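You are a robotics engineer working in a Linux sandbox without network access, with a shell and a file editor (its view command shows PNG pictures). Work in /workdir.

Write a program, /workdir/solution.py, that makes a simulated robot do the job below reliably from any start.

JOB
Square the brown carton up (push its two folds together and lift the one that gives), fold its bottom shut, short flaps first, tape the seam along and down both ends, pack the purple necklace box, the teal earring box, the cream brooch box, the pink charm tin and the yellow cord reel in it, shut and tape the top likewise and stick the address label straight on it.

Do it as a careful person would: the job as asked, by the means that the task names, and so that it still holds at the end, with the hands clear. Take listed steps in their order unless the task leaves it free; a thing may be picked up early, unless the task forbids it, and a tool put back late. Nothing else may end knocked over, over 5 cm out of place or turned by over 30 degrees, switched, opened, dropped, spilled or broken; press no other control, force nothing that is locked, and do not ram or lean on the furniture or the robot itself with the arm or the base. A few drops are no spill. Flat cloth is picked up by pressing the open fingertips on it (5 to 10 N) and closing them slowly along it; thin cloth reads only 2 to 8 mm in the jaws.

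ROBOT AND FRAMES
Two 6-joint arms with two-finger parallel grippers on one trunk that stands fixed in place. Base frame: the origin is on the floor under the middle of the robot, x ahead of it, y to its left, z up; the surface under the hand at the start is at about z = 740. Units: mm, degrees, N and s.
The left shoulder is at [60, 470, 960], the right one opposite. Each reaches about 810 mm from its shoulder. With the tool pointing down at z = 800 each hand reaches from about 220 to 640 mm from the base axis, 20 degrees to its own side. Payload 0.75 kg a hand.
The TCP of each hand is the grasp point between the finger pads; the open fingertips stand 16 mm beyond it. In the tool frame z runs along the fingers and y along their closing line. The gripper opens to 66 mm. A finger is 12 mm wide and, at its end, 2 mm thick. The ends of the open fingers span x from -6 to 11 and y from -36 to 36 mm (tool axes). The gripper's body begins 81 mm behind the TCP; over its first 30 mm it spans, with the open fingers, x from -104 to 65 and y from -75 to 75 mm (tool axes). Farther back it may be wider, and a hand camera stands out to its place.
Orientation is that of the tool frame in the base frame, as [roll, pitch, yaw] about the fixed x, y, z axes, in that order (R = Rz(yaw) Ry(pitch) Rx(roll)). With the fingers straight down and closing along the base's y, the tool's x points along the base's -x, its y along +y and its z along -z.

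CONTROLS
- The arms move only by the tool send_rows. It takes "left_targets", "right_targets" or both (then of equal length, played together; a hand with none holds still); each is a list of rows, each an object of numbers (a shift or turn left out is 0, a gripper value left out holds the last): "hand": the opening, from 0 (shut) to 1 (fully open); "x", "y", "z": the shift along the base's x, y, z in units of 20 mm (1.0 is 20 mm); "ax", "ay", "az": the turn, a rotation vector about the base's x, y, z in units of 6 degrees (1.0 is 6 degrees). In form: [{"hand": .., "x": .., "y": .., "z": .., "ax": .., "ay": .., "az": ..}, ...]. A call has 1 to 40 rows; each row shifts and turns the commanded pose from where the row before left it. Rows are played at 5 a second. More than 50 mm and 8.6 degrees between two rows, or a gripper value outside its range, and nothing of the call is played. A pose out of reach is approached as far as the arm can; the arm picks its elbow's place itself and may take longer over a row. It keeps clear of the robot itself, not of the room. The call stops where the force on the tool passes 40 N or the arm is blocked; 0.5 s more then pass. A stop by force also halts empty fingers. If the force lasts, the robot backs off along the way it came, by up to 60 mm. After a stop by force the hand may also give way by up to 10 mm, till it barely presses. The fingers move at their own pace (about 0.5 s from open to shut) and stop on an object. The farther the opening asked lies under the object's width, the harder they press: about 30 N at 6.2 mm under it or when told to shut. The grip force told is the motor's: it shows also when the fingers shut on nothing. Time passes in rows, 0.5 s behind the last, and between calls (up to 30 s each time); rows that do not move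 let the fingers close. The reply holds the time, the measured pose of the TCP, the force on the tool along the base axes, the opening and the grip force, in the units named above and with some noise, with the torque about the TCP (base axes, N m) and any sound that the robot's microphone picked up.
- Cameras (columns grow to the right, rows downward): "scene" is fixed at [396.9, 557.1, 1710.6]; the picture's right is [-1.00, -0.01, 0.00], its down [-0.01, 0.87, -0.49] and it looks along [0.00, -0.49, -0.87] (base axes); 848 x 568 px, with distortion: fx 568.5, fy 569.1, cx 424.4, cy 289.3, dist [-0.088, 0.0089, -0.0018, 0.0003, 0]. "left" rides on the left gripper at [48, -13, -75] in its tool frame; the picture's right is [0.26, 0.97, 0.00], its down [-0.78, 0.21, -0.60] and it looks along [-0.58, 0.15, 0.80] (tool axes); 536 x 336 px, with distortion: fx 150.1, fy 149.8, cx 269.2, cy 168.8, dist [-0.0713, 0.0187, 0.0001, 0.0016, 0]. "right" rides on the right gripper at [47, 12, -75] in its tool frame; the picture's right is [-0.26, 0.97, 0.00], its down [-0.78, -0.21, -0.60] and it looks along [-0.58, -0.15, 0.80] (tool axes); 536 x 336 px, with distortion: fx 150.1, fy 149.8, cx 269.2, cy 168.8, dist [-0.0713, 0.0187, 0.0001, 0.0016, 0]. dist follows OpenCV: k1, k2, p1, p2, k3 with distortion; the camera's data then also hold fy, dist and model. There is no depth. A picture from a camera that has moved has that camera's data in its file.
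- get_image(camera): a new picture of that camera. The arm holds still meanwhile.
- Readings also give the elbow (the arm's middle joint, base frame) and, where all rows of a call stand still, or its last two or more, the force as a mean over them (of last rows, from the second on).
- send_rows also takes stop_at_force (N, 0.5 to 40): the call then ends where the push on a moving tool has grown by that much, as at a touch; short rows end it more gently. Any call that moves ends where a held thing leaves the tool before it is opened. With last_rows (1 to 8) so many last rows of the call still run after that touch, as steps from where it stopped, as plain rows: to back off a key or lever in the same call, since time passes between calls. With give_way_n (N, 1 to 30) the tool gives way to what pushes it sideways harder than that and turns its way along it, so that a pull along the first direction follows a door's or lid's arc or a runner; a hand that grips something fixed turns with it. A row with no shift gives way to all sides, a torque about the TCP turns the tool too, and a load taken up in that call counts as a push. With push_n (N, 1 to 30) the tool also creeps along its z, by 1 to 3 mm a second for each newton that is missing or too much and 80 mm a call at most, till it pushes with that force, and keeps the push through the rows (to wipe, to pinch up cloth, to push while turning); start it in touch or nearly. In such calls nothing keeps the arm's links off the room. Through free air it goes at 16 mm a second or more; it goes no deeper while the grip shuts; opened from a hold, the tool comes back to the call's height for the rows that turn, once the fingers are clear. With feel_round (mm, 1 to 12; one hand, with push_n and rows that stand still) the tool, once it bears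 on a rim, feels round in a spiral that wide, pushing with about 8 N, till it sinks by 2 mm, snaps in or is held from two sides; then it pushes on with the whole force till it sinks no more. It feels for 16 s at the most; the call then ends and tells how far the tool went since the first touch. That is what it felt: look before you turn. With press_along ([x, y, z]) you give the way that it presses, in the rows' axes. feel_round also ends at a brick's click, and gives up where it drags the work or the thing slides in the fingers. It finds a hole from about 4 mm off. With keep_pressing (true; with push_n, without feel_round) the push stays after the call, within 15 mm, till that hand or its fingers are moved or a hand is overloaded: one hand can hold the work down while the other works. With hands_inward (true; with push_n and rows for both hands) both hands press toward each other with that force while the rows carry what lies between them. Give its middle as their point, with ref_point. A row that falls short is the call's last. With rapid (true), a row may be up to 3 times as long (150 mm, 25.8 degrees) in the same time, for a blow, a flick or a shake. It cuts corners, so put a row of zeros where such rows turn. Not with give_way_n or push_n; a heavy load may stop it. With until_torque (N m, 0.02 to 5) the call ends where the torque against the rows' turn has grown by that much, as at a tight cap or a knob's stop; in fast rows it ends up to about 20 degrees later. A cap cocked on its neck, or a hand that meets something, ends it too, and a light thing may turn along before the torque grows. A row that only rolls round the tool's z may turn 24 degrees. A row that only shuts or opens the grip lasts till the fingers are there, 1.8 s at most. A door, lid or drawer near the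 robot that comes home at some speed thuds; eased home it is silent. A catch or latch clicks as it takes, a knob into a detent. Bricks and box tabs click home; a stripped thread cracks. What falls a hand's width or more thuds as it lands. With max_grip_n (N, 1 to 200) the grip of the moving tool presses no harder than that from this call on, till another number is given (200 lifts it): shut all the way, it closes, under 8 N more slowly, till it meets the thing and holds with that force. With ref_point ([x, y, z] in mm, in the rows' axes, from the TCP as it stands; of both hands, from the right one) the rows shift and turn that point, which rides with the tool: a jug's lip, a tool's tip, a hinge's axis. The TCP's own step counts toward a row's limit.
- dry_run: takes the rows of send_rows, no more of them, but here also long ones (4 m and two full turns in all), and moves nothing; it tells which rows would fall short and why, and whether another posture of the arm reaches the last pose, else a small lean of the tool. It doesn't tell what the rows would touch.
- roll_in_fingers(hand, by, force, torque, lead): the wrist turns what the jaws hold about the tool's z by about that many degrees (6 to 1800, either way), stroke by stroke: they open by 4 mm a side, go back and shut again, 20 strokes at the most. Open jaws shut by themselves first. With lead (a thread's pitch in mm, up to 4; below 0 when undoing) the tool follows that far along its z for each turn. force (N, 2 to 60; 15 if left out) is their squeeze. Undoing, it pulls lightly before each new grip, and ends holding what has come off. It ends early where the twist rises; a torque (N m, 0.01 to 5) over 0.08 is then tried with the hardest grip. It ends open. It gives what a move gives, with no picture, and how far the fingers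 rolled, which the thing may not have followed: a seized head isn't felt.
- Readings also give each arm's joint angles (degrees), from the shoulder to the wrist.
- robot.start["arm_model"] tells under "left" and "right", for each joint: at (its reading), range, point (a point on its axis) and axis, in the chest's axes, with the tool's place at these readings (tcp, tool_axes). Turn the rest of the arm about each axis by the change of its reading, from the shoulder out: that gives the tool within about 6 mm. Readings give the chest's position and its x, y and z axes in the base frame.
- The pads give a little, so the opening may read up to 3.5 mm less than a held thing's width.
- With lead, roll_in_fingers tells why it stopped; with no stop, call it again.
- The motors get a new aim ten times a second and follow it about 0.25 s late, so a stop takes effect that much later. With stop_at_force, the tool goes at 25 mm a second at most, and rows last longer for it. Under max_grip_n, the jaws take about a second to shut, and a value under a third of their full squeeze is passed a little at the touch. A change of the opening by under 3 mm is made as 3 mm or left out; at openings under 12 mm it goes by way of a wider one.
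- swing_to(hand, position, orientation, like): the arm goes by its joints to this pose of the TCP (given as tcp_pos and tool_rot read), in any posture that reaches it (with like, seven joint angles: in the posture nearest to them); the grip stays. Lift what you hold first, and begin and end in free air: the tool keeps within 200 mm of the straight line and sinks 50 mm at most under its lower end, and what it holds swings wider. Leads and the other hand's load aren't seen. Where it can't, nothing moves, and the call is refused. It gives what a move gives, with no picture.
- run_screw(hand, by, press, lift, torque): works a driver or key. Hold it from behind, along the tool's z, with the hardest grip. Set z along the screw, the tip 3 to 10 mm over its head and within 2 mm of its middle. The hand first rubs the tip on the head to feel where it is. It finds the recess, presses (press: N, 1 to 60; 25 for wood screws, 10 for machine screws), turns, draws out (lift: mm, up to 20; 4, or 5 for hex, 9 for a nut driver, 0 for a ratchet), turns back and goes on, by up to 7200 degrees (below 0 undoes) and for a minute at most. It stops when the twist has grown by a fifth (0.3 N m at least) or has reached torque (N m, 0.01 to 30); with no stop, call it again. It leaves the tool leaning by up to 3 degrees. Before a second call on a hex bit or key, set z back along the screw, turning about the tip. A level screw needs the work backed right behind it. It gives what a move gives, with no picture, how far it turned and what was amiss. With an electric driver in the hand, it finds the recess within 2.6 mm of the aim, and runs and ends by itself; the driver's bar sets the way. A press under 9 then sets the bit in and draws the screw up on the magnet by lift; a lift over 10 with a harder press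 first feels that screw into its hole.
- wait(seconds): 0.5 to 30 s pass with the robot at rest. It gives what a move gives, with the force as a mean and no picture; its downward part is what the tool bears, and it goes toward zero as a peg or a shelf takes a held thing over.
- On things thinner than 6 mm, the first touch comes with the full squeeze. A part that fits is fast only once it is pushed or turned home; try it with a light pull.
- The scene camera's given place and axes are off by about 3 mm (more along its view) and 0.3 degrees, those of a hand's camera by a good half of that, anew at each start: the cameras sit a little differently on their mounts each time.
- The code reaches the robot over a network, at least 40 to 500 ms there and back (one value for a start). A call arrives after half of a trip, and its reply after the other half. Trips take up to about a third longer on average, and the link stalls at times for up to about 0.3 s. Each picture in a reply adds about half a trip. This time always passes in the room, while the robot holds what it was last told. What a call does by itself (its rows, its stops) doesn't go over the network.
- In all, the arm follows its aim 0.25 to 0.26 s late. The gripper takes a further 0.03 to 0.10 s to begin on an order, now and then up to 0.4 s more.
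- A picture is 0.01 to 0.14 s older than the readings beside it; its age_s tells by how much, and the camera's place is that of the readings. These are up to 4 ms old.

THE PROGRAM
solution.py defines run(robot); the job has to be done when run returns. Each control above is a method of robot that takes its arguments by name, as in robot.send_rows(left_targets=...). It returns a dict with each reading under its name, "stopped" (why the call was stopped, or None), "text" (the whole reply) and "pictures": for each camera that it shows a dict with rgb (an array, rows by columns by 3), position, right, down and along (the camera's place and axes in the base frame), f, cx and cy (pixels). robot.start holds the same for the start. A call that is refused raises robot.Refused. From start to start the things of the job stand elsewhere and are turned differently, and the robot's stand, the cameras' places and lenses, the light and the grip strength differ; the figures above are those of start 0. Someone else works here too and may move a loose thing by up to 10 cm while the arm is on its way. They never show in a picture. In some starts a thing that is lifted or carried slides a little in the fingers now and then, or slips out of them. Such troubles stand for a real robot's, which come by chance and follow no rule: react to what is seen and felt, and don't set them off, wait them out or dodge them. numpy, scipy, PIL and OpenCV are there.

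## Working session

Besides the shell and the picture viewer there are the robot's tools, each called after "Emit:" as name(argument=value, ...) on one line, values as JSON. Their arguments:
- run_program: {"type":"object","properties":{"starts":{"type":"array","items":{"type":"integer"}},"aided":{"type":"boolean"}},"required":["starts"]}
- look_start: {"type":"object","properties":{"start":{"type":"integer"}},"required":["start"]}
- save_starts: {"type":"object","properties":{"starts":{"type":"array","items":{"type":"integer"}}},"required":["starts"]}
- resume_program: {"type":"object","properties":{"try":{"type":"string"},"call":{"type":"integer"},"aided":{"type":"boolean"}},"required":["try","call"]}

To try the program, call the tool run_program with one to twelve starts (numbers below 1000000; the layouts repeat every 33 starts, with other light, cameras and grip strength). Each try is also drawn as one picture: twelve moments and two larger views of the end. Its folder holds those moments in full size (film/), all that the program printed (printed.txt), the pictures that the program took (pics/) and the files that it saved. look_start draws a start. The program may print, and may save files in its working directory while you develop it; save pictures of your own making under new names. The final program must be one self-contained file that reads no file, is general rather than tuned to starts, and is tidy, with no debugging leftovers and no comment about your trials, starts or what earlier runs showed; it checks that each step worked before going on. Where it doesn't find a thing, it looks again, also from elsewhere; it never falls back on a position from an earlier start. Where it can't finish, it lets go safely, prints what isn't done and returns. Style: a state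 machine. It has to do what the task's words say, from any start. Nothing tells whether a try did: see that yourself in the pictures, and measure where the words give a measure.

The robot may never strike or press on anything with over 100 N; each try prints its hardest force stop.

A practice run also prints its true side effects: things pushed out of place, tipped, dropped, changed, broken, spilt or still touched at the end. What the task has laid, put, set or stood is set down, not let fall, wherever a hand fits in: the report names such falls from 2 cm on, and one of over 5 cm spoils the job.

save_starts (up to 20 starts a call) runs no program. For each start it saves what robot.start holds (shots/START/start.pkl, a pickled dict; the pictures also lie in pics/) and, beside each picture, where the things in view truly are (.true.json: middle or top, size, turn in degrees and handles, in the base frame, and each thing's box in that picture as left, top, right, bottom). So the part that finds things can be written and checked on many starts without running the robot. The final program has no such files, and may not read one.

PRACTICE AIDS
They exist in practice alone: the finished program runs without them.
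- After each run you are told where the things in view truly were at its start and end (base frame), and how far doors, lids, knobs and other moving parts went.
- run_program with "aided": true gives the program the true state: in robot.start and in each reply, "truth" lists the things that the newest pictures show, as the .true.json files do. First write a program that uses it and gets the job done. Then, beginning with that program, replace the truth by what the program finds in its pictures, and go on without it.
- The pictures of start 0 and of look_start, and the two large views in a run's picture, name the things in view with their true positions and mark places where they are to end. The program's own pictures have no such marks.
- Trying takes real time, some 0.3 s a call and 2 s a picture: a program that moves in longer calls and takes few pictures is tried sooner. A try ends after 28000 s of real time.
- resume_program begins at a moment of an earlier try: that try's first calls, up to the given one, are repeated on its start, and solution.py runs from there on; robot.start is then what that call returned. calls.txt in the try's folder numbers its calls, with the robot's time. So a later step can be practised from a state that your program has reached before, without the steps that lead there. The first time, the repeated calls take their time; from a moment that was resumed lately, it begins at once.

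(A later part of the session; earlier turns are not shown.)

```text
truly, at the start (base frame, mm): brown carton middle [436.0, 58.0, 742.0], turned -71.0 degrees; purple necklace box middle [556.0, 484.0, 765.0], turned -21.0 degrees; brown carton inside top [394.0, 43.0, 818.0], turned -71.0 degrees; teal earring box middle [479.0, 404.0, 767.0], turned -22.0 degrees; cream brooch box middle [568.0, 374.0, 766.0], turned -21.0 degrees; pink charm tin middle [447.0, 310.0, 768.0], turned -19.0 degrees; yellow cord reel middle [536.0, 280.0, 769.0], turned -19.0 degrees; address label middle [379.0, -427.0, 815.0], turned -111.0 degrees; brown carton left bottom flap middle [344.0, 63.0, 748.0], turned to 0.0 degrees (shut 90.0, open 0.0); brown carton front bottom flap middle [352.0, 28.0, 742.0], turned to 0.0 degrees (shut 90.0, open 0.0); brown carton back bottom flap middle [401.0, -113.0, 751.0], turned to 0.0 degrees (shut 90.0, open 0.0); brown carton left wall middle [424.0, 91.0, 748.0], turned to 2.0 degrees (shut 90.0, open 0.0); grey project board middle [523.0, 384.0, 745.0], turned -19.0 degrees; brown carton back wall middle [485.0, -84.0, 751.0], turned to 178.0 degrees (shut 90.0, open 0.0); brown carton left top flap middle [504.0, 119.0, 748.0], turned to 0.0 degrees (shut 90.0, open 0.0); brown carton front top flap middle [520.0, 87.0, 742.0], turned to 0.0 degrees (shut 90.0, open 0.0)
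truly, at the end (base frame, mm): brown carton middle [318.0, -116.0, 792.0], turned 148.0 degrees; address label middle [375.0, -28.0, 845.0], turned 57.0 degrees; brown carton front top flap middle [339.0, -83.0, 843.0], turned to 90.2 degrees (shut 90.0, open 0.0); brown carton left top flap middle [418.0, -90.0, 836.0], turned to 94.6 degrees (shut 90.0, open 0.0); brown carton back top flap middle [375.0, -15.0, 843.0], turned to 90.4 degrees (shut 90.0, open 0.0); brown carton right top flap middle [295.0, -8.0, 836.0], turned to 95.5 degrees (shut 90.0, open 0.0); brown carton left wall middle [451.0, -109.0, 792.0], turned to 87.5 degrees (shut 90.0, open 0.0); red tape gun middle [482.0, -249.0, 769.0], turned -8.0 degrees; label feeder middle [404.0, -437.0, 777.0], turned -111.0 degrees; brown carton right wall middle [262.0, 11.0, 792.0], turned to 87.5 degrees (shut 90.0, open 0.0); brown carton back wall middle [395.0, 18.0, 792.0], turned to 92.5 degrees (shut 90.0, open 0.0)
truly, parts that move: brown carton left bottom flap turns from 90 (shut) to 0 (open) degrees: 0 at the start, 0 to 156.1 on the way, 89.7 at the end; brown carton front bottom flap turns from 90 (shut) to 0 (open) degrees: 0 at the start, -0.2 to 90.4 on the way, 90 at the end; brown carton back bottom flap turns from 90 (shut) to 0 (open) degrees: 0 at the start, 0 to 90.5 on the way, 90.2 at the end; brown carton left wall turns from 90 (shut) to 0 (open) degrees: 2 at the start, 2 to 135 on the way, 87.5 at the end; brown carton back wall turns from 90 (shut) to 0 (open) degrees: 178 at the start, 45 to 178 on the way, 92.5 at the end; brown carton left top flap turns from 90 (shut) to 0 (open) degrees: 0 at the start, 0 to 158.4 on the way, 94.6 at the end; brown carton front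 top flap turns from 90 (shut) to 0 (open) degrees: 0 at the start, -116.7 to 90.4 on the way, 90.2 at the end; brown carton back top flap turns from 90 (shut) to 0 (open) degrees: 0 at the start, -117.8 to 90.5 on the way, 90.4 at the end
The carton is packed, taped and labelled.

start 79: the program ran to its end; ended at 1699 s after 935 calls; force stops 1, the hardest at 40 N; side effects: none; picture: runs/116_start79/film.png
truly, at the start (base frame, mm): brown carton middle [424.0, 11.0, 742.0], turned -93.0 degrees; purple necklace box middle [709.0, 307.0, 765.0], turned -75.0 degrees; brown carton inside top [380.0, 13.0, 818.0], turned -93.0 degrees; teal earring box middle [599.0, 322.0, 767.0], turned -75.0 degrees; cream brooch box middle [628.0, 233.0, 766.0], turned -75.0 degrees; pink charm tin middle [504.0, 292.0, 768.0], turned -72.0 degrees; yellow cord reel middle [533.0, 202.0, 769.0], turned -72.0 degrees; address label middle [393.0, -562.0, 815.0], turned -56.0 degrees; brown carton back bottom flap middle [328.0, -135.0, 751.0], turned to 0.0 degrees (shut 90.0, open 0.0); brown carton back wall middle [417.0, -139.0, 751.0], turned to 178.0 degrees (shut 90.0, open 0.0); brown carton front bottom flap middle [336.0, 15.0, 742.0], turned to 0.0 degrees (shut 90.0, open 0.0); brown carton left bottom flap middle [341.0, 50.0, 748.0], turned to 0.0 degrees (shut 90.0, open 0.0); brown carton left wall middle [426.0, 46.0, 748.0], turned to 2.0 degrees (shut 90.0, open 0.0); brown carton back top flap middle [505.0, -144.0, 751.0], turned to 0.0 degrees (shut 90.0, open 0.0); brown carton front top flap middle [513.0, 6.0, 742.0], turned to 0.0 degrees (shut 90.0, open 0.0); brown carton left top flap middle [511.0, 41.0, 748.0],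 turned to 0.0 degrees (shut 90.0, open 0.0)
truly, at the end (base frame, mm): brown carton middle [322.0, -116.0, 792.0], turned 146.0 degrees; address label middle [385.0, -416.0, 770.0], turned 15.0 degrees; brown carton front top flap middle [344.0, -84.0, 843.0], turned to 90.2 degrees (shut 90.0, open 0.0); brown carton left top flap middle [423.0, -93.0, 837.0], turned to 92.7 degrees (shut 90.0, open 0.0); brown carton back top flap middle [381.0, -17.0, 843.0], turned to 90.4 degrees (shut 90.0, open 0.0); brown carton right top flap middle [302.0, -8.0, 836.0], turned to 95.4 degrees (shut 90.0, open 0.0); brown carton left wall middle [456.0, -113.0, 792.0], turned to 87.5 degrees (shut 90.0, open 0.0); red tape gun middle [435.0, -346.0, 769.0], turned 8.0 degrees; brown carton right wall middle [270.0, 12.0, 792.0], turned to 87.5 degrees (shut 90.0, open 0.0); brown carton back wall middle [403.0, 15.0, 792.0], turned to 92.5 degrees (shut 90.0, open 0.0)
truly, parts that move: brown carton back bottom flap turns from 90 (shut) to 0 (open) degrees: 0 at the start, -0.7 to 90.5 on the way, 90.2 at the end; brown carton back wall turns from 90 (shut) to 0 (open) degrees: 178 at the start, 45 to 178 on the way, 92.5 at the end; brown carton front bottom flap turns from 90 (shut) to 0 (open) degrees: 0 at the start, -0.4 to 90.3 on the way, 90 at the end; brown carton left bottom flap turns from 90 (shut) to 0 (open) degrees: 0 at the start, -0.8 to 160.1 on the way, 89.7 at the end; brown carton left wall turns from 90 (shut) to 0 (open) degrees: 2 at the start, 2 to 135 on the way, 87.5 at the end; brown carton back top flap turns from 90 (shut) to 0 (open) degrees: 0 at the start, -117.7 to 90.5 on the way, 90.4 at the end; brown carton front top flap turns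 from 90 (shut) to 0 (open) degrees: 0 at the start, -114.9 to 90.4 on the way, 90.2 at the end; brown carton left top flap turns from 90 (shut) to 0 (open) degrees: 0 at the start, -0.1 to 155.5 on the way, 92.7 at the end
take_goods: stopped in row 5 (left hand): the held thing left the tool; the commanded pose is now the measured one
stow_goods: the charm tin has slipped out
fetch_label: the right hand stops 37 mm short
fetch_label: the label has been moved
fetch_label: stopped in row 10 (right hand): the force on the tool passed its limit at 40 N
fetch_label: the label is not to be found
fetch_label: the label is not to be found
fetch_label: the label is not to be found
Not done: sticking the label on.

start 80: the program ran to its end; ended at 1453 s after 753 calls; force stops 0; side effects: none; picture: runs/116_start80/film.png
truly, at the start (base frame, mm): brown carton middle [425.0, 90.0, 742.0], turned -94.0 degrees; purple necklace box middle [388.0, 464.0, 765.0], turned 43.0 degrees; brown carton inside top [381.0, 93.0, 818.0], turned -94.0 degrees; teal earring box middle [427.0, 361.0, 767.0], turned 43.0 degrees; cream brooch box middle [492.0, 429.0, 766.0], turned 44.0 degrees; pink charm tin middle [500.0, 292.0, 768.0], turned 46.0 degrees; yellow cord reel middle [565.0, 360.0, 769.0], turned 46.0 degrees; address label middle [397.0, -435.0, 815.0], turned -82.0 degrees; grey project board middle [464.0, 392.0, 745.0], turned 46.0 degrees; brown carton left wall middle [428.0, 125.0, 748.0], turned to 2.0 degrees (shut 90.0, open 0.0); brown carton left bottom flap middle [343.0, 131.0, 748.0], turned to 0.0 degrees (shut 90.0, open 0.0); brown carton back bottom flap middle [327.0, -54.0, 751.0], turned to 0.0 degrees (shut 90.0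, open 0.0); brown carton left top flap middle [513.0, 119.0, 748.0], turned to 0.0 degrees (shut 90.0, open 0.0); brown carton right bottom flap middle [328.0, -89.0, 744.0], turned to -0.0 degrees (shut 90.0, open 0.0); brown carton front bottom flap middle [337.0, 96.0, 742.0], turned to 0.0 degrees (shut 90.0, open 0.0); brown carton back wall middle [415.0, -60.0, 751.0], turned to 178.0 degrees (shut 90.0, open 0.0)
truly, at the end (base frame, mm): brown carton middle [322.0, -122.0, 792.0], turned 146.0 degrees; address label middle [381.0, -34.0, 845.0], turned 58.0 degrees; brown carton front top flap middle [343.0, -91.0, 843.0], turned to 90.3 degrees (shut 90.0, open 0.0); brown carton left top flap middle [423.0, -99.0, 836.0], turned to 94.9 degrees (shut 90.0, open 0.0); brown carton back top flap middle [381.0, -23.0, 843.0], turned to 90.4 degrees (shut 90.0, open 0.0); brown carton right top flap middle [301.0, -14.0, 836.0], turned to 95.2 degrees (shut 90.0, open 0.0); brown carton left wall middle [455.0, -119.0, 792.0], turned to 87.5 degrees (shut 90.0, open 0.0); red tape gun middle [439.0, -248.0, 769.0], turned 0.0 degrees; label feeder middle [422.0, -432.0, 777.0], turned -82.0 degrees; brown carton right wall middle [269.0, 5.0, 792.0], turned to 87.5 degrees (shut 90.0, open 0.0); brown carton back wall middle [402.0, 9.0, 792.0], turned to 92.5 degrees (shut 90.0, open 0.0); grey project board middle [464.0, 392.0, 745.0], turned 46.0 degrees
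truly, parts that move: brown carton left wall turns from 90 (shut) to 0 (open) degrees: 2 at the start, 2 to 135 on the way, 87.5 at the end; brown carton left bottom flap turns from 90 (shut) to 0 (open) degrees: 0 at the start, -0.3 to 159.8 on the way, 89.7 at the end; brown carton back bottom flap turns from 90 (shut) to 0 (open) degrees: 0 at the start, -0.6 to 90.5 on the way, 90.2 at the end; brown carton left top flap turns from 90 (shut) to 0 (open) degrees: 0 at the start, 0 to 159.3 on the way, 94.9 at the end; brown carton right bottom flap turns from 90 (shut) to 0 (open) degrees: -0 at the start, -0 to 160.2 on the way, 89.9 at the end; brown carton front bottom flap turns from 90 (shut) to 0 (open) degrees: 0 at the start, -0.1 to 90.5 on the way, 90 at the end; brown carton back wall turns from 90 (shut) to 0 (open) degrees: 178 at the start, 45 to 178 on the way, 92.5 at the end; brown carton back top flap turns from 90 (shut) to 0 (open) degrees: 0 at the start, -115.3 to 90.5 on the way, 90.4 at the end
The carton is packed, taped and labelled.

start 81: the program ran to its end; ended at 1504 s after 766 calls; force stops 0; side effects: none; picture: runs/116_start81/film.png
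truly, at the start (base frame, mm): brown carton middle [389.0, 63.0, 742.0], turned -83.0 degrees; purple necklace box middle [600.0, 318.0, 765.0], turned -107.0 degrees; brown carton inside top [345.0, 58.0, 818.0], turned -83.0 degrees; teal earring box middle [516.0, 389.0, 767.0], turned -108.0 degrees; cream brooch box middle [492.0, 298.0, 766.0], turned -107.0 degrees; pink charm tin middle [419.0, 415.0, 768.0], turned -105.0 degrees; yellow cord reel middle [395.0, 324.0, 769.0], turned -105.0 degrees; address label middle [405.0, -442.0, 815.0], turned -76.0 degrees; brown carton back bottom flap middle [320.0, -96.0, 751.0], turned to 0.0 degrees (shut 90.0, open 0.0); brown carton back wall middle [408.0, -85.0, 751.0], turned to 178.0 degrees (shut 90.0, open 0.0); brown carton front bottom flap middle [301.0, 52.0, 742.0], turned to 0.0 degrees (shut 90.0, open 0.0); brown carton back top flap middle [496.0, -74.0, 751.0], turned to 0.0 degrees (shut 90.0, open 0.0); brown carton left bottom flap middle [301.0, 88.0, 748.0], turned to 0.0 degrees (shut 90.0, open 0.0); brown carton left wall middle [385.0, 98.0, 748.0], turned to 2.0 degrees (shut 90.0, open 0.0); grey project board middle [499.0, 344.0, 745.0], turned -105.0 degrees; brown carton front top flap middle [477.0, 74.0, 742.0], turned to 0.0 degrees (shut 90.0, open 0.0)
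truly, at the end (base frame, mm): brown carton middle [322.0, -116.0, 792.0], turned 147.0 degrees; address label middle [380.0, -26.0, 845.0], turned 57.0 degrees; brown carton front top flap middle [343.0, -84.0, 843.0], turned to 90.3 degrees (shut 90.0, open 0.0); brown carton left top flap middle [423.0, -92.0, 836.0], turned to 95.0 degrees (shut 90.0, open 0.0); brown carton back top flap middle [380.0, -16.0, 843.0], turned to 90.4 degrees (shut 90.0, open 0.0); brown carton right top flap middle [301.0, -9.0, 837.0], turned to 93.9 degrees (shut 90.0, open 0.0); label feeder middle [430.0, -436.0, 777.0], turned -76.0 degrees; red tape gun middle [502.0, -255.0, 769.0], turned -6.0 degrees; brown carton right wall middle [268.0, 11.0, 792.0], turned to 87.5 degrees (shut 90.0, open 0.0); brown carton back wall middle [401.0, 16.0, 792.0], turned to 92.5 degrees (shut 90.0, open 0.0); grey project board middle [499.0, 344.0, 745.0], turned -105.0 degrees
truly, parts that move: brown carton back bottom flap turns from 90 (shut) to 0 (open) degrees: 0 at the start, -1.3 to 90.5 on the way, 90.2 at the end; brown carton back wall turns from 90 (shut) to 0 (open) degrees: 178 at the start, 45 to 178 on the way, 92.5 at the end; brown carton front bottom flap turns from 90 (shut) to 0 (open) degrees: 0 at the start, -1 to 90.5 on the way, 90 at the end; brown carton back top flap turns from 90 (shut) to 0 (open) degrees: 0 at the start, -115 to 90.4 on the way, 90.4 at the end; brown carton left bottom flap turns from 90 (shut) to 0 (open) degrees: 0 at the start, -0.1 to 159.4 on the way, 89.7 at the end; brown carton left wall turns from 90 (shut) to 0 (open) degrees: 2 at the start, 2 to 135 on the way, 87.5 at the end; brown carton front top flap turns from 90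 (shut) to 0 (open) degrees: 0 at the start, -116.2 to 90.5 on the way, 90.3 at the end; brown carton left top flap turns from 90 (shut) to 0 (open) degrees: 0 at the start, 0 to 159 on the way, 95 at the end
take_goods: the charm tin has been moved
The carton is packed, taped and labelled.

start 82: the program ran to its end; ended at 1572 s after 780 calls; force stops 0; side effects: none; picture: runs/116_start82/film.png
truly, at the start (base frame, mm): brown carton middle [462.0, 26.0, 742.0], turned -91.0 degrees; purple necklace box middle [679.0, 273.0, 765.0], turned -123.0 degrees; brown carton inside top [418.0, 28.0, 818.0], turned -91.0 degrees; teal earring box middle [616.0, 365.0, 767.0], turned -123.0 degrees; cream brooch box middle [569.0, 284.0, 766.0], turned -123.0 degrees; pink charm tin middle [530.0, 415.0, 768.0], turned -120.0 degrees; yellow cord reel middle [483.0, 334.0, 769.0], turned -120.0 degrees; address label middle [335.0, -466.0, 815.0], turned -108.0 degrees; grey project board middle [588.0, 326.0, 745.0], turned -120.0 degrees; brown carton back bottom flap middle [370.0, -121.0, 751.0], turned to 0.0 degrees (shut 90.0, open 0.0); brown carton back wall middle [458.0, -123.0, 751.0], turned to 178.0 degrees (shut 90.0, open 0.0); brown carton front bottom flap middle [373.0, 29.0, 742.0], turned to 0.0 degrees (shut 90.0, open 0.0); brown carton left bottom flap middle [378.0, 64.0, 748.0], turned to 0.0 degrees (shut 90.0, open 0.0); brown carton left wall middle [463.0, 62.0, 748.0], turned to 2.0 degrees (shut 90.0, open 0.0); brown carton back top flap middle [547.0, -126.0, 751.0], turned to 0.0 degrees (shut 90.0, open 0.0); brown carton left top flap middle [548.0, 59.0, 748.0], turned to 0.0 degrees (shut 90.0,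 open 0.0)
truly, at the end (base frame, mm): brown carton middle [317.0, -117.0, 792.0], turned 147.0 degrees; address label middle [375.0, -28.0, 845.0], turned 57.0 degrees; brown carton front top flap middle [338.0, -85.0, 843.0], turned to 90.2 degrees (shut 90.0, open 0.0); brown carton left top flap middle [417.0, -93.0, 838.0], turned to 91.8 degrees (shut 90.0, open 0.0); brown carton back top flap middle [375.0, -17.0, 843.0], turned to 90.4 degrees (shut 90.0, open 0.0); brown carton right top flap middle [296.0, -9.0, 836.0], turned to 95.4 degrees (shut 90.0, open 0.0); red tape gun middle [471.0, -300.0, 769.0], turned 0.0 degrees; brown carton right wall middle [263.0, 10.0, 792.0], turned to 87.4 degrees (shut 90.0, open 0.0); brown carton back wall middle [396.0, 15.0, 792.0], turned to 92.6 degrees (shut 90.0, open 0.0); label feeder middle [360.0, -474.0, 777.0], turned -108.0 degrees
truly, parts that move: brown carton back bottom flap turns from 90 (shut) to 0 (open) degrees: 0 at the start, -0.8 to 90.5 on the way, 90.3 at the end; brown carton back wall turns from 90 (shut) to 0 (open) degrees: 178 at the start, 45 to 178 on the way, 92.6 at the end; brown carton front bottom flap turns from 90 (shut) to 0 (open) degrees: 0 at the start, 0 to 90.5 on the way, 90 at the end; brown carton left bottom flap turns from 90 (shut) to 0 (open) degrees: 0 at the start, 0 to 161.1 on the way, 89.7 at the end; brown carton left wall turns from 90 (shut) to 0 (open) degrees: 2 at the start, 2 to 135 on the way, 87.4 at the end; brown carton back top flap turns from 90 (shut) to 0 (open) degrees: 0 at the start, -114.2 to 90.5 on the way, 90.4 at the end; brown carton left top flap turns from 90 (shut) to 0 (open) degrees: 0 at the start, 0 to 153.9 on the way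, 91.8 at the end; brown carton front top flap turns from 90 (shut) to 0 (open) degrees: 0 at the start, -119.1 to 90.4 on the way, 90.2 at the end
shift_goods: the left hand cannot reach [330. 267. 769.]
The carton is packed, taped and labelled.

start 83: the program ran to its end; ended at 1707 s after 737 calls; force stops 0; side effects: none; picture: runs/116_start83/film.png
truly, at the start (base frame, mm): brown carton middle [430.0, 40.0, 742.0], turned -90.0 degrees; purple necklace box middle [444.0, 409.0, 765.0], turned 42.0 degrees; brown carton inside top [385.0, 40.0, 818.0], turned -90.0 degrees; teal earring box middle [482.0, 304.0, 767.0], turned 42.0 degrees; cream brooch box middle [548.0, 371.0, 766.0], turned 42.0 degrees; pink charm tin middle [553.0, 234.0, 768.0], turned 45.0 degrees; yellow cord reel middle [619.0, 301.0, 769.0], turned 45.0 degrees; address label middle [406.0, -486.0, 815.0], turned -120.0 degrees; grey project board middle [519.0, 335.0, 745.0], turned 45.0 degrees; brown carton left bottom flap middle [345.0, 75.0, 748.0], turned to 0.0 degrees (shut 90.0, open 0.0); brown carton left wall middle [430.0, 75.0, 748.0], turned to 2.0 degrees (shut 90.0, open 0.0); brown carton back bottom flap middle [341.0, -110.0, 751.0], turned to 0.0 degrees (shut 90.0, open 0.0); brown carton right bottom flap middle [345.0, -145.0, 744.0], turned to -0.0 degrees (shut 90.0, open 0.0); brown carton front bottom flap middle [341.0, 40.0, 742.0], turned to 0.0 degrees (shut 90.0, open 0.0); brown carton left top flap middle [515.0, 75.0, 748.0], turned to 0.0 degrees (shut 90.0, open 0.0); brown carton back wall middle [430.0, -110.0, 751.0], turned to 178.0 degrees (shut 90.0, open 0.0)
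truly, at the end (base frame, mm): brown carton middle [315.0, -123.0, 792.0], turned 145.0 degrees; address label middle [377.0, -33.0, 845.0], turned 56.0 degrees; brown carton front top flap middle [337.0, -92.0, 843.0], turned to 90.2 degrees (shut 90.0, open 0.0); brown carton left top flap middle [416.0, -101.0, 836.0], turned to 94.7 degrees (shut 90.0, open 0.0); brown carton back top flap middle [376.0, -25.0, 843.0], turned to 90.4 degrees (shut 90.0, open 0.0); brown carton right top flap middle [297.0, -15.0, 837.0], turned to 93.5 degrees (shut 90.0, open 0.0); red tape gun middle [441.0, -284.0, 769.0], turned -9.0 degrees; brown carton right wall middle [264.0, 6.0, 792.0], turned to 87.4 degrees (shut 90.0, open 0.0); brown carton back wall middle [397.0, 7.0, 792.0], turned to 92.6 degrees (shut 90.0, open 0.0); grey project board middle [519.0, 335.0, 745.0], turned 45.0 degrees; label feeder middle [428.0, -499.0, 777.0], turned -120.0 degrees
truly, parts that move: brown carton left bottom flap turns from 90 (shut) to 0 (open) degrees: 0 at the start, -1.2 to 160 on the way, 89.7 at the end; brown carton left wall turns from 90 (shut) to 0 (open) degrees: 2 at the start, 2 to 135 on the way, 87.4 at the end; brown carton back bottom flap turns from 90 (shut) to 0 (open) degrees: 0 at the start, -1.5 to 90.5 on the way, 90.3 at the end; brown carton right bottom flap turns from 90 (shut) to 0 (open) degrees: -0 at the start, -2.2 to 159.5 on the way, 89.7 at the end; brown carton front bottom flap turns from 90 (shut) to 0 (open) degrees: 0 at the start, -1.2 to 90.4 on the way, 90 at the end; brown carton left top flap turns from 90 (shut) to 0 (open) degrees: 0 at the start, 0 to 158.4 on the way, 94.7 at the end; brown carton back wall turns from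 90 (shut) to 0 (open) degrees: 178 at the start, 45 to 178 on the way, 92.6 at the end; brown carton right wall turns from 90 (shut) to 0 (open) degrees: 2 at the start, 2 to 135 on the way, 87.4 at the end
The carton is packed, taped and labelled.

start 84: the program ran to its end; ended at 1700 s after 810 calls; force stops 1, the hardest at 40 N; side effects: none; picture: runs/116_start84/film.png
truly, at the start (base frame, mm): brown carton middle [372.0, 98.0, 742.0], turned -93.0 degrees; purple necklace box middle [447.0, 338.0, 765.0], turned 89.0 degrees; brown carton inside top [328.0, 100.0, 818.0], turned -93.0 degrees; teal earring box middle [548.0, 293.0, 767.0], turned 89.0 degrees; cream brooch box middle [545.0, 387.0, 766.0], turned 89.0 degrees; pink charm tin middle [648.0, 295.0, 768.0], turned 92.0 degrees; yellow cord reel middle [645.0, 389.0, 769.0], turned 92.0 degrees; address label middle [327.0, -414.0, 815.0], turned -80.0 degrees; brown carton back bottom flap middle [275.0, -47.0, 751.0], turned to 0.0 degrees (shut 90.0, open 0.0); brown carton back wall middle [364.0, -52.0, 751.0], turned to 178.0 degrees (shut 90.0, open 0.0); brown carton front bottom flap middle [284.0, 103.0, 742.0], turned to 0.0 degrees (shut 90.0, open 0.0); brown carton left bottom flap middle [290.0, 138.0, 748.0], turned to 0.0 degrees (shut 90.0, open 0.0); brown carton left wall middle [374.0, 133.0, 748.0], turned to 2.0 degrees (shut 90.0, open 0.0); brown carton back top flap middle [452.0, -57.0, 751.0], turned to 0.0 degrees (shut 90.0, open 0.0); brown carton front top flap middle [461.0, 93.0, 742.0], turned to 0.0 degrees (shut 90.0, open 0.0); grey project board middle [552.0, 341.0, 745.0], turned 92.0 degrees
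truly, at the end (base frame, mm): brown carton middle [322.0, -118.0, 792.0], turned 147.0 degrees; address label middle [382.0, -27.0, 845.0], turned 58.0 degrees; brown carton front top flap middle [343.0, -86.0, 843.0], turned to 90.3 degrees (shut 90.0, open 0.0); brown carton left top flap middle [422.0, -93.0, 836.0], turned to 94.8 degrees (shut 90.0, open 0.0); brown carton back top flap middle [379.0, -17.0, 843.0], turned to 90.4 degrees (shut 90.0, open 0.0); brown carton right top flap middle [299.0, -10.0, 835.0], turned to 95.6 degrees (shut 90.0, open 0.0); red tape gun middle [429.0, -251.0, 769.0], turned 0.0 degrees; label feeder middle [353.0, -410.0, 777.0], turned -80.0 degrees; brown carton left wall middle [455.0, -112.0, 792.0], turned to 87.5 degrees (shut 90.0, open 0.0); brown carton right wall middle [267.0, 9.0, 792.0], turned to 87.5 degrees (shut 90.0, open 0.0); brown carton back wall middle [400.0, 15.0, 792.0], turned to 92.5 degrees (shut 90.0, open 0.0); grey project board middle [552.0, 341.0, 745.0], turned 92.0 degrees
truly, parts that move: brown carton back bottom flap turns from 90 (shut) to 0 (open) degrees: 0 at the start, 0 to 90.5 on the way, 90.2 at the end; brown carton back wall turns from 90 (shut) to 0 (open) degrees: 178 at the start, 45 to 178 on the way, 92.5 at the end; brown carton front bottom flap turns from 90 (shut) to 0 (open) degrees: 0 at the start, -0.6 to 90.5 on the way, 90 at the end; brown carton left bottom flap turns from 90 (shut) to 0 (open) degrees: 0 at the start, -0.9 to 160.1 on the way, 89.7 at the end; brown carton left wall turns from 90 (shut) to 0 (open) degrees: 2 at the start, 2 to 135 on the way, 87.5 at the end; brown carton back top flap turns from 90 (shut) to 0 (open) degrees: 0 at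 the start, -114.4 to 90.5 on the way, 90.4 at the end; brown carton front top flap turns from 90 (shut) to 0 (open) degrees: 0 at the start, -116.8 to 90.4 on the way, 90.3 at the end; brown carton left top flap turns from 90 (shut) to 0 (open) degrees: 0 at the start, 0 to 158.7 on the way, 94.8 at the end
make_room: stopped in row 2 (right hand): the force on the tool passed its limit at 40 N
square: a hand has slipped off its fold
take_goods: the jaws have missed, and read 0 mm
The carton is packed, taped and labelled.

start 85: the program ran to its end; ended at 1684 s after 909 calls; force stops 1, the hardest at 40 N; side effects: none; picture: runs/116_start85/film.png
truly, at the start (base frame, mm): brown carton middle [390.0, 26.0, 742.0], turned -84.0 degrees; purple necklace box middle [587.0, 228.0, 765.0], turned 169.0 degrees; brown carton inside top [345.0, 21.0, 818.0], turned -84.0 degrees; teal earring box middle [648.0, 321.0, 767.0], turned 169.0 degrees; cream brooch box middle [555.0, 333.0, 766.0], turned 169.0 degrees; pink charm tin middle [661.0, 420.0, 768.0], turned 172.0 degrees; yellow cord reel middle [568.0, 432.0, 769.0], turned 172.0 degrees; address label middle [335.0, -468.0, 815.0], turned -112.0 degrees; brown carton back bottom flap middle [318.0, -133.0, 751.0], turned to 0.0 degrees (shut 90.0, open 0.0); brown carton back wall middle [406.0, -123.0, 751.0], turned to 178.0 degrees (shut 90.0, open 0.0); brown carton front bottom flap middle [301.0, 16.0, 742.0], turned to 0.0 degrees (shut 90.0, open 0.0); brown carton left bottom flap middle [302.0, 51.0, 748.0], turned to 0.0 degrees (shut 90.0, open 0.0); brown carton back top flap middle [495.0, -114.0, 751.0], turned to 0.0 degrees (shut 90.0, open 0.0); brown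 carton left wall middle [386.0, 60.0, 748.0], turned to 2.0 degrees (shut 90.0, open 0.0); grey project board middle [601.0, 332.0, 745.0], turned 172.0 degrees; brown carton front top flap middle [478.0, 35.0, 742.0], turned to 0.0 degrees (shut 90.0, open 0.0)
truly, at the end (base frame, mm): brown carton middle [326.0, -122.0, 792.0], turned 146.0 degrees; address label middle [287.0, -309.0, 740.0], turned -2.0 degrees; brown carton front top flap middle [347.0, -90.0, 843.0], turned to 90.3 degrees (shut 90.0, open 0.0); brown carton left top flap middle [426.0, -99.0, 837.0], turned to 93.3 degrees (shut 90.0, open 0.0); brown carton back top flap middle [384.0, -23.0, 843.0], turned to 90.4 degrees (shut 90.0, open 0.0); brown carton right top flap middle [305.0, -14.0, 836.0], turned to 95.3 degrees (shut 90.0, open 0.0); brown carton left wall middle [459.0, -118.0, 792.0], turned to 87.5 degrees (shut 90.0, open 0.0); red tape gun middle [478.0, -300.0, 769.0], turned 3.0 degrees; brown carton right wall middle [272.0, 6.0, 792.0], turned to 87.5 degrees (shut 90.0, open 0.0); brown carton back wall middle [405.0, 9.0, 792.0], turned to 92.5 degrees (shut 90.0, open 0.0); label feeder middle [359.0, -478.0, 777.0], turned -112.0 degrees
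truly, parts that move: brown carton back bottom flap turns from 90 (shut) to 0 (open) degrees: 0 at the start, -1.1 to 90.5 on the way, 90.2 at the end; brown carton back wall turns from 90 (shut) to 0 (open) degrees: 178 at the start, 45 to 178 on the way, 92.5 at the end; brown carton front bottom flap turns from 90 (shut) to 0 (open) degrees: 0 at the start, -0.3 to 90.5 on the way, 90 at the end; brown carton left bottom flap turns from 90 (shut) to 0 (open) degrees: 0 at the start, 0 to 160.4 on the way, 89.7 at the end; brown carton back top flap turns from 90 (shut) to 0 (open) degrees: 0 at the start, -116.3 to 90.5 on the way, 90.4 at the end; brown carton left wall turns from 90 (shut) to 0 (open) degrees: 2 at the start, 2 to 135 on the way, 87.5 at the end; brown carton front top flap turns from 90 (shut) to 0 (open) degrees: 0 at the start, -114.2 to 90.4 on the way, 90.3 at the end; brown carton left top flap turns from 90 (shut) to 0 (open) degrees: 0 at the start, 0 to 156.4 on the way, 93.3 at the end
take_goods: the earring box has been moved
fetch_label: stopped in row 10 (right hand): the force on the tool passed its limit at 40 N
fetch_label: the label has been moved
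fetch_label: the label has been moved
lay_label: the carton has been moved
lay_label: the carton has been moved
fetch_label: the label has been moved
fetch_label: the right hand stops 69 mm short
Not done: sticking the label on.

start 98: the program ran to its end; ended at 1602 s after 750 calls; force stops 0; side effects: none; picture: runs/116_start98/film.png
truly, at the start (base frame, mm): brown carton middle [380.0, 70.0, 742.0], turned -68.0 degrees; purple necklace box middle [459.0, 483.0, 765.0], turned 22.0 degrees; brown carton inside top [338.0, 53.0, 818.0], turned -68.0 degrees; teal earring box middle [458.0, 372.0, 767.0], turned 22.0 degrees; cream brooch box middle [543.0, 412.0, 766.0], turned 22.0 degrees; pink charm tin middle [501.0, 282.0, 768.0], turned 25.0 degrees; yellow cord reel middle [586.0, 322.0, 769.0], turned 25.0 degrees; address label middle [361.0, -402.0, 815.0], turned -92.0 degrees; brown carton back bottom flap middle [355.0, -102.0, 751.0], turned to 0.0 degrees (shut 90.0, open 0.0); brown carton back wall middle [437.0, -68.0, 751.0], turned to 178.0 degrees (shut 90.0, open 0.0); brown carton front bottom flap middle [297.0, 36.0, 742.0], turned to 0.0 degrees (shut 90.0, open 0.0); brown carton left bottom flap middle [288.0, 70.0, 748.0], turned to 0.0 degrees (shut 90.0, open 0.0); brown carton left wall middle [366.0, 103.0, 748.0], turned to 2.0 degrees (shut 90.0, open 0.0); brown carton back top flap middle [519.0, -34.0, 751.0], turned to 0.0 degrees (shut 90.0, open 0.0); brown carton front top flap middle [462.0, 104.0, 742.0], turned to 0.0 degrees (shut 90.0, open 0.0); brown carton left top flap middle [445.0, 135.0, 748.0], turned to 0.0 degrees (shut 90.0, open 0.0)
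truly, at the end (base frame, mm): brown carton middle [313.0, -122.0, 792.0], turned 146.0 degrees; address label middle [373.0, -35.0, 845.0], turned 56.0 degrees; brown carton front top flap middle [335.0, -91.0, 843.0], turned to 90.3 degrees (shut 90.0, open 0.0); brown carton left top flap middle [414.0, -100.0, 836.0], turned to 94.5 degrees (shut 90.0, open 0.0); brown carton back top flap middle [373.0, -24.0, 843.0], turned to 90.4 degrees (shut 90.0, open 0.0); brown carton right top flap middle [294.0, -14.0, 836.0], turned to 94.4 degrees (shut 90.0, open 0.0); label feeder middle [387.0, -403.0, 777.0], turned -92.0 degrees; red tape gun middle [446.0, -248.0, 769.0], turned -1.0 degrees; brown carton right wall middle [262.0, 6.0, 792.0], turned to 87.5 degrees (shut 90.0, open 0.0); brown carton back wall middle [395.0, 8.0, 792.0], turned to 92.5 degrees (shut 90.0, open 0.0); grey project board middle [504.0, 388.0, 745.0], turned 25.0 degrees
truly, parts that move: brown carton back bottom flap turns from 90 (shut) to 0 (open) degrees: 0 at the start, -1.6 to 90.6 on the way, 90.1 at the end; brown carton back wall turns from 90 (shut) to 0 (open) degrees: 178 at the start, 45 to 178 on the way, 92.5 at the end; brown carton front bottom flap turns from 90 (shut) to 0 (open) degrees: 0 at the start, -1 to 90.5 on the way, 90 at the end; brown carton left bottom flap turns from 90 (shut) to 0 (open) degrees: 0 at the start, -0.2 to 160.7 on the way, 89.7 at the end; brown carton left wall turns from 90 (shut) to 0 (open) degrees: 2 at the start, 2 to 135 on the way, 87.5 at the end; brown carton back top flap turns from 90 (shut) to 0 (open) degrees: 0 at the start, -115.5 to 90.4 on the way, 90.4 at the end; brown carton front top flap turns from 90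 (shut) to 0 (open) degrees: 0 at the start, -115 to 90.4 on the way, 90.3 at the end; brown carton left top flap turns from 90 (shut) to 0 (open) degrees: 0 at the start, 0 to 158.4 on the way, 94.5 at the end
The carton is packed, taped and labelled.
```

```bash
cd /workdir; ls runs/116_start70 | head -20; ls runs/116_start70/pics | wc -l; tail -30 runs/116_start70/calls.txt; cat src/stub.txt
```

```text
calls.txt
film
film.png
pics
printed.txt
solution.py
384
629 1556.4 s send_rows
630 1557.7 s wait
631 1558.0 s get_image
632 1558.4 s get_image
633 1558.9 s get_image
634 1567.7 s send_rows
635 1569.0 s wait
636 1569.2 s get_image
637 1569.7 s get_image
638 1570.2 s get_image
639 1577.2 s send_rows
640 1579.0 s send_rows
641 1580.2 s send_rows
642 1582.4 s send_rows
643 1588.8 s send_rows
644 1591.3 s send_rows
645 1592.7 s send_rows
646 1594.5 s send_rows
647 1595.7 s send_rows
648 1598.0 s send_rows
649 1604.4 s send_rows
650 1606.8 s send_rows
651 1608.2 s send_rows
652 1610.3 s send_rows
653 1618.2 s send_rows
654 1619.5 s wait
655 1619.8 s get_image
656 1620.3 s get_image
657 1620.8 s get_image
658 1622.9 s send_rows
import sys; sys.path[:0]=['/workdir/src','/workdir/exp']
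from dev import *
def run(robot):
    out=sys.stdout; sys.stdout=open('log.txt','w',buffering=1)
    j=begin(robot); drive(j)
    sys.stdout=out; print(j.state, j.taped, len(j.packed), j.labelled)
```

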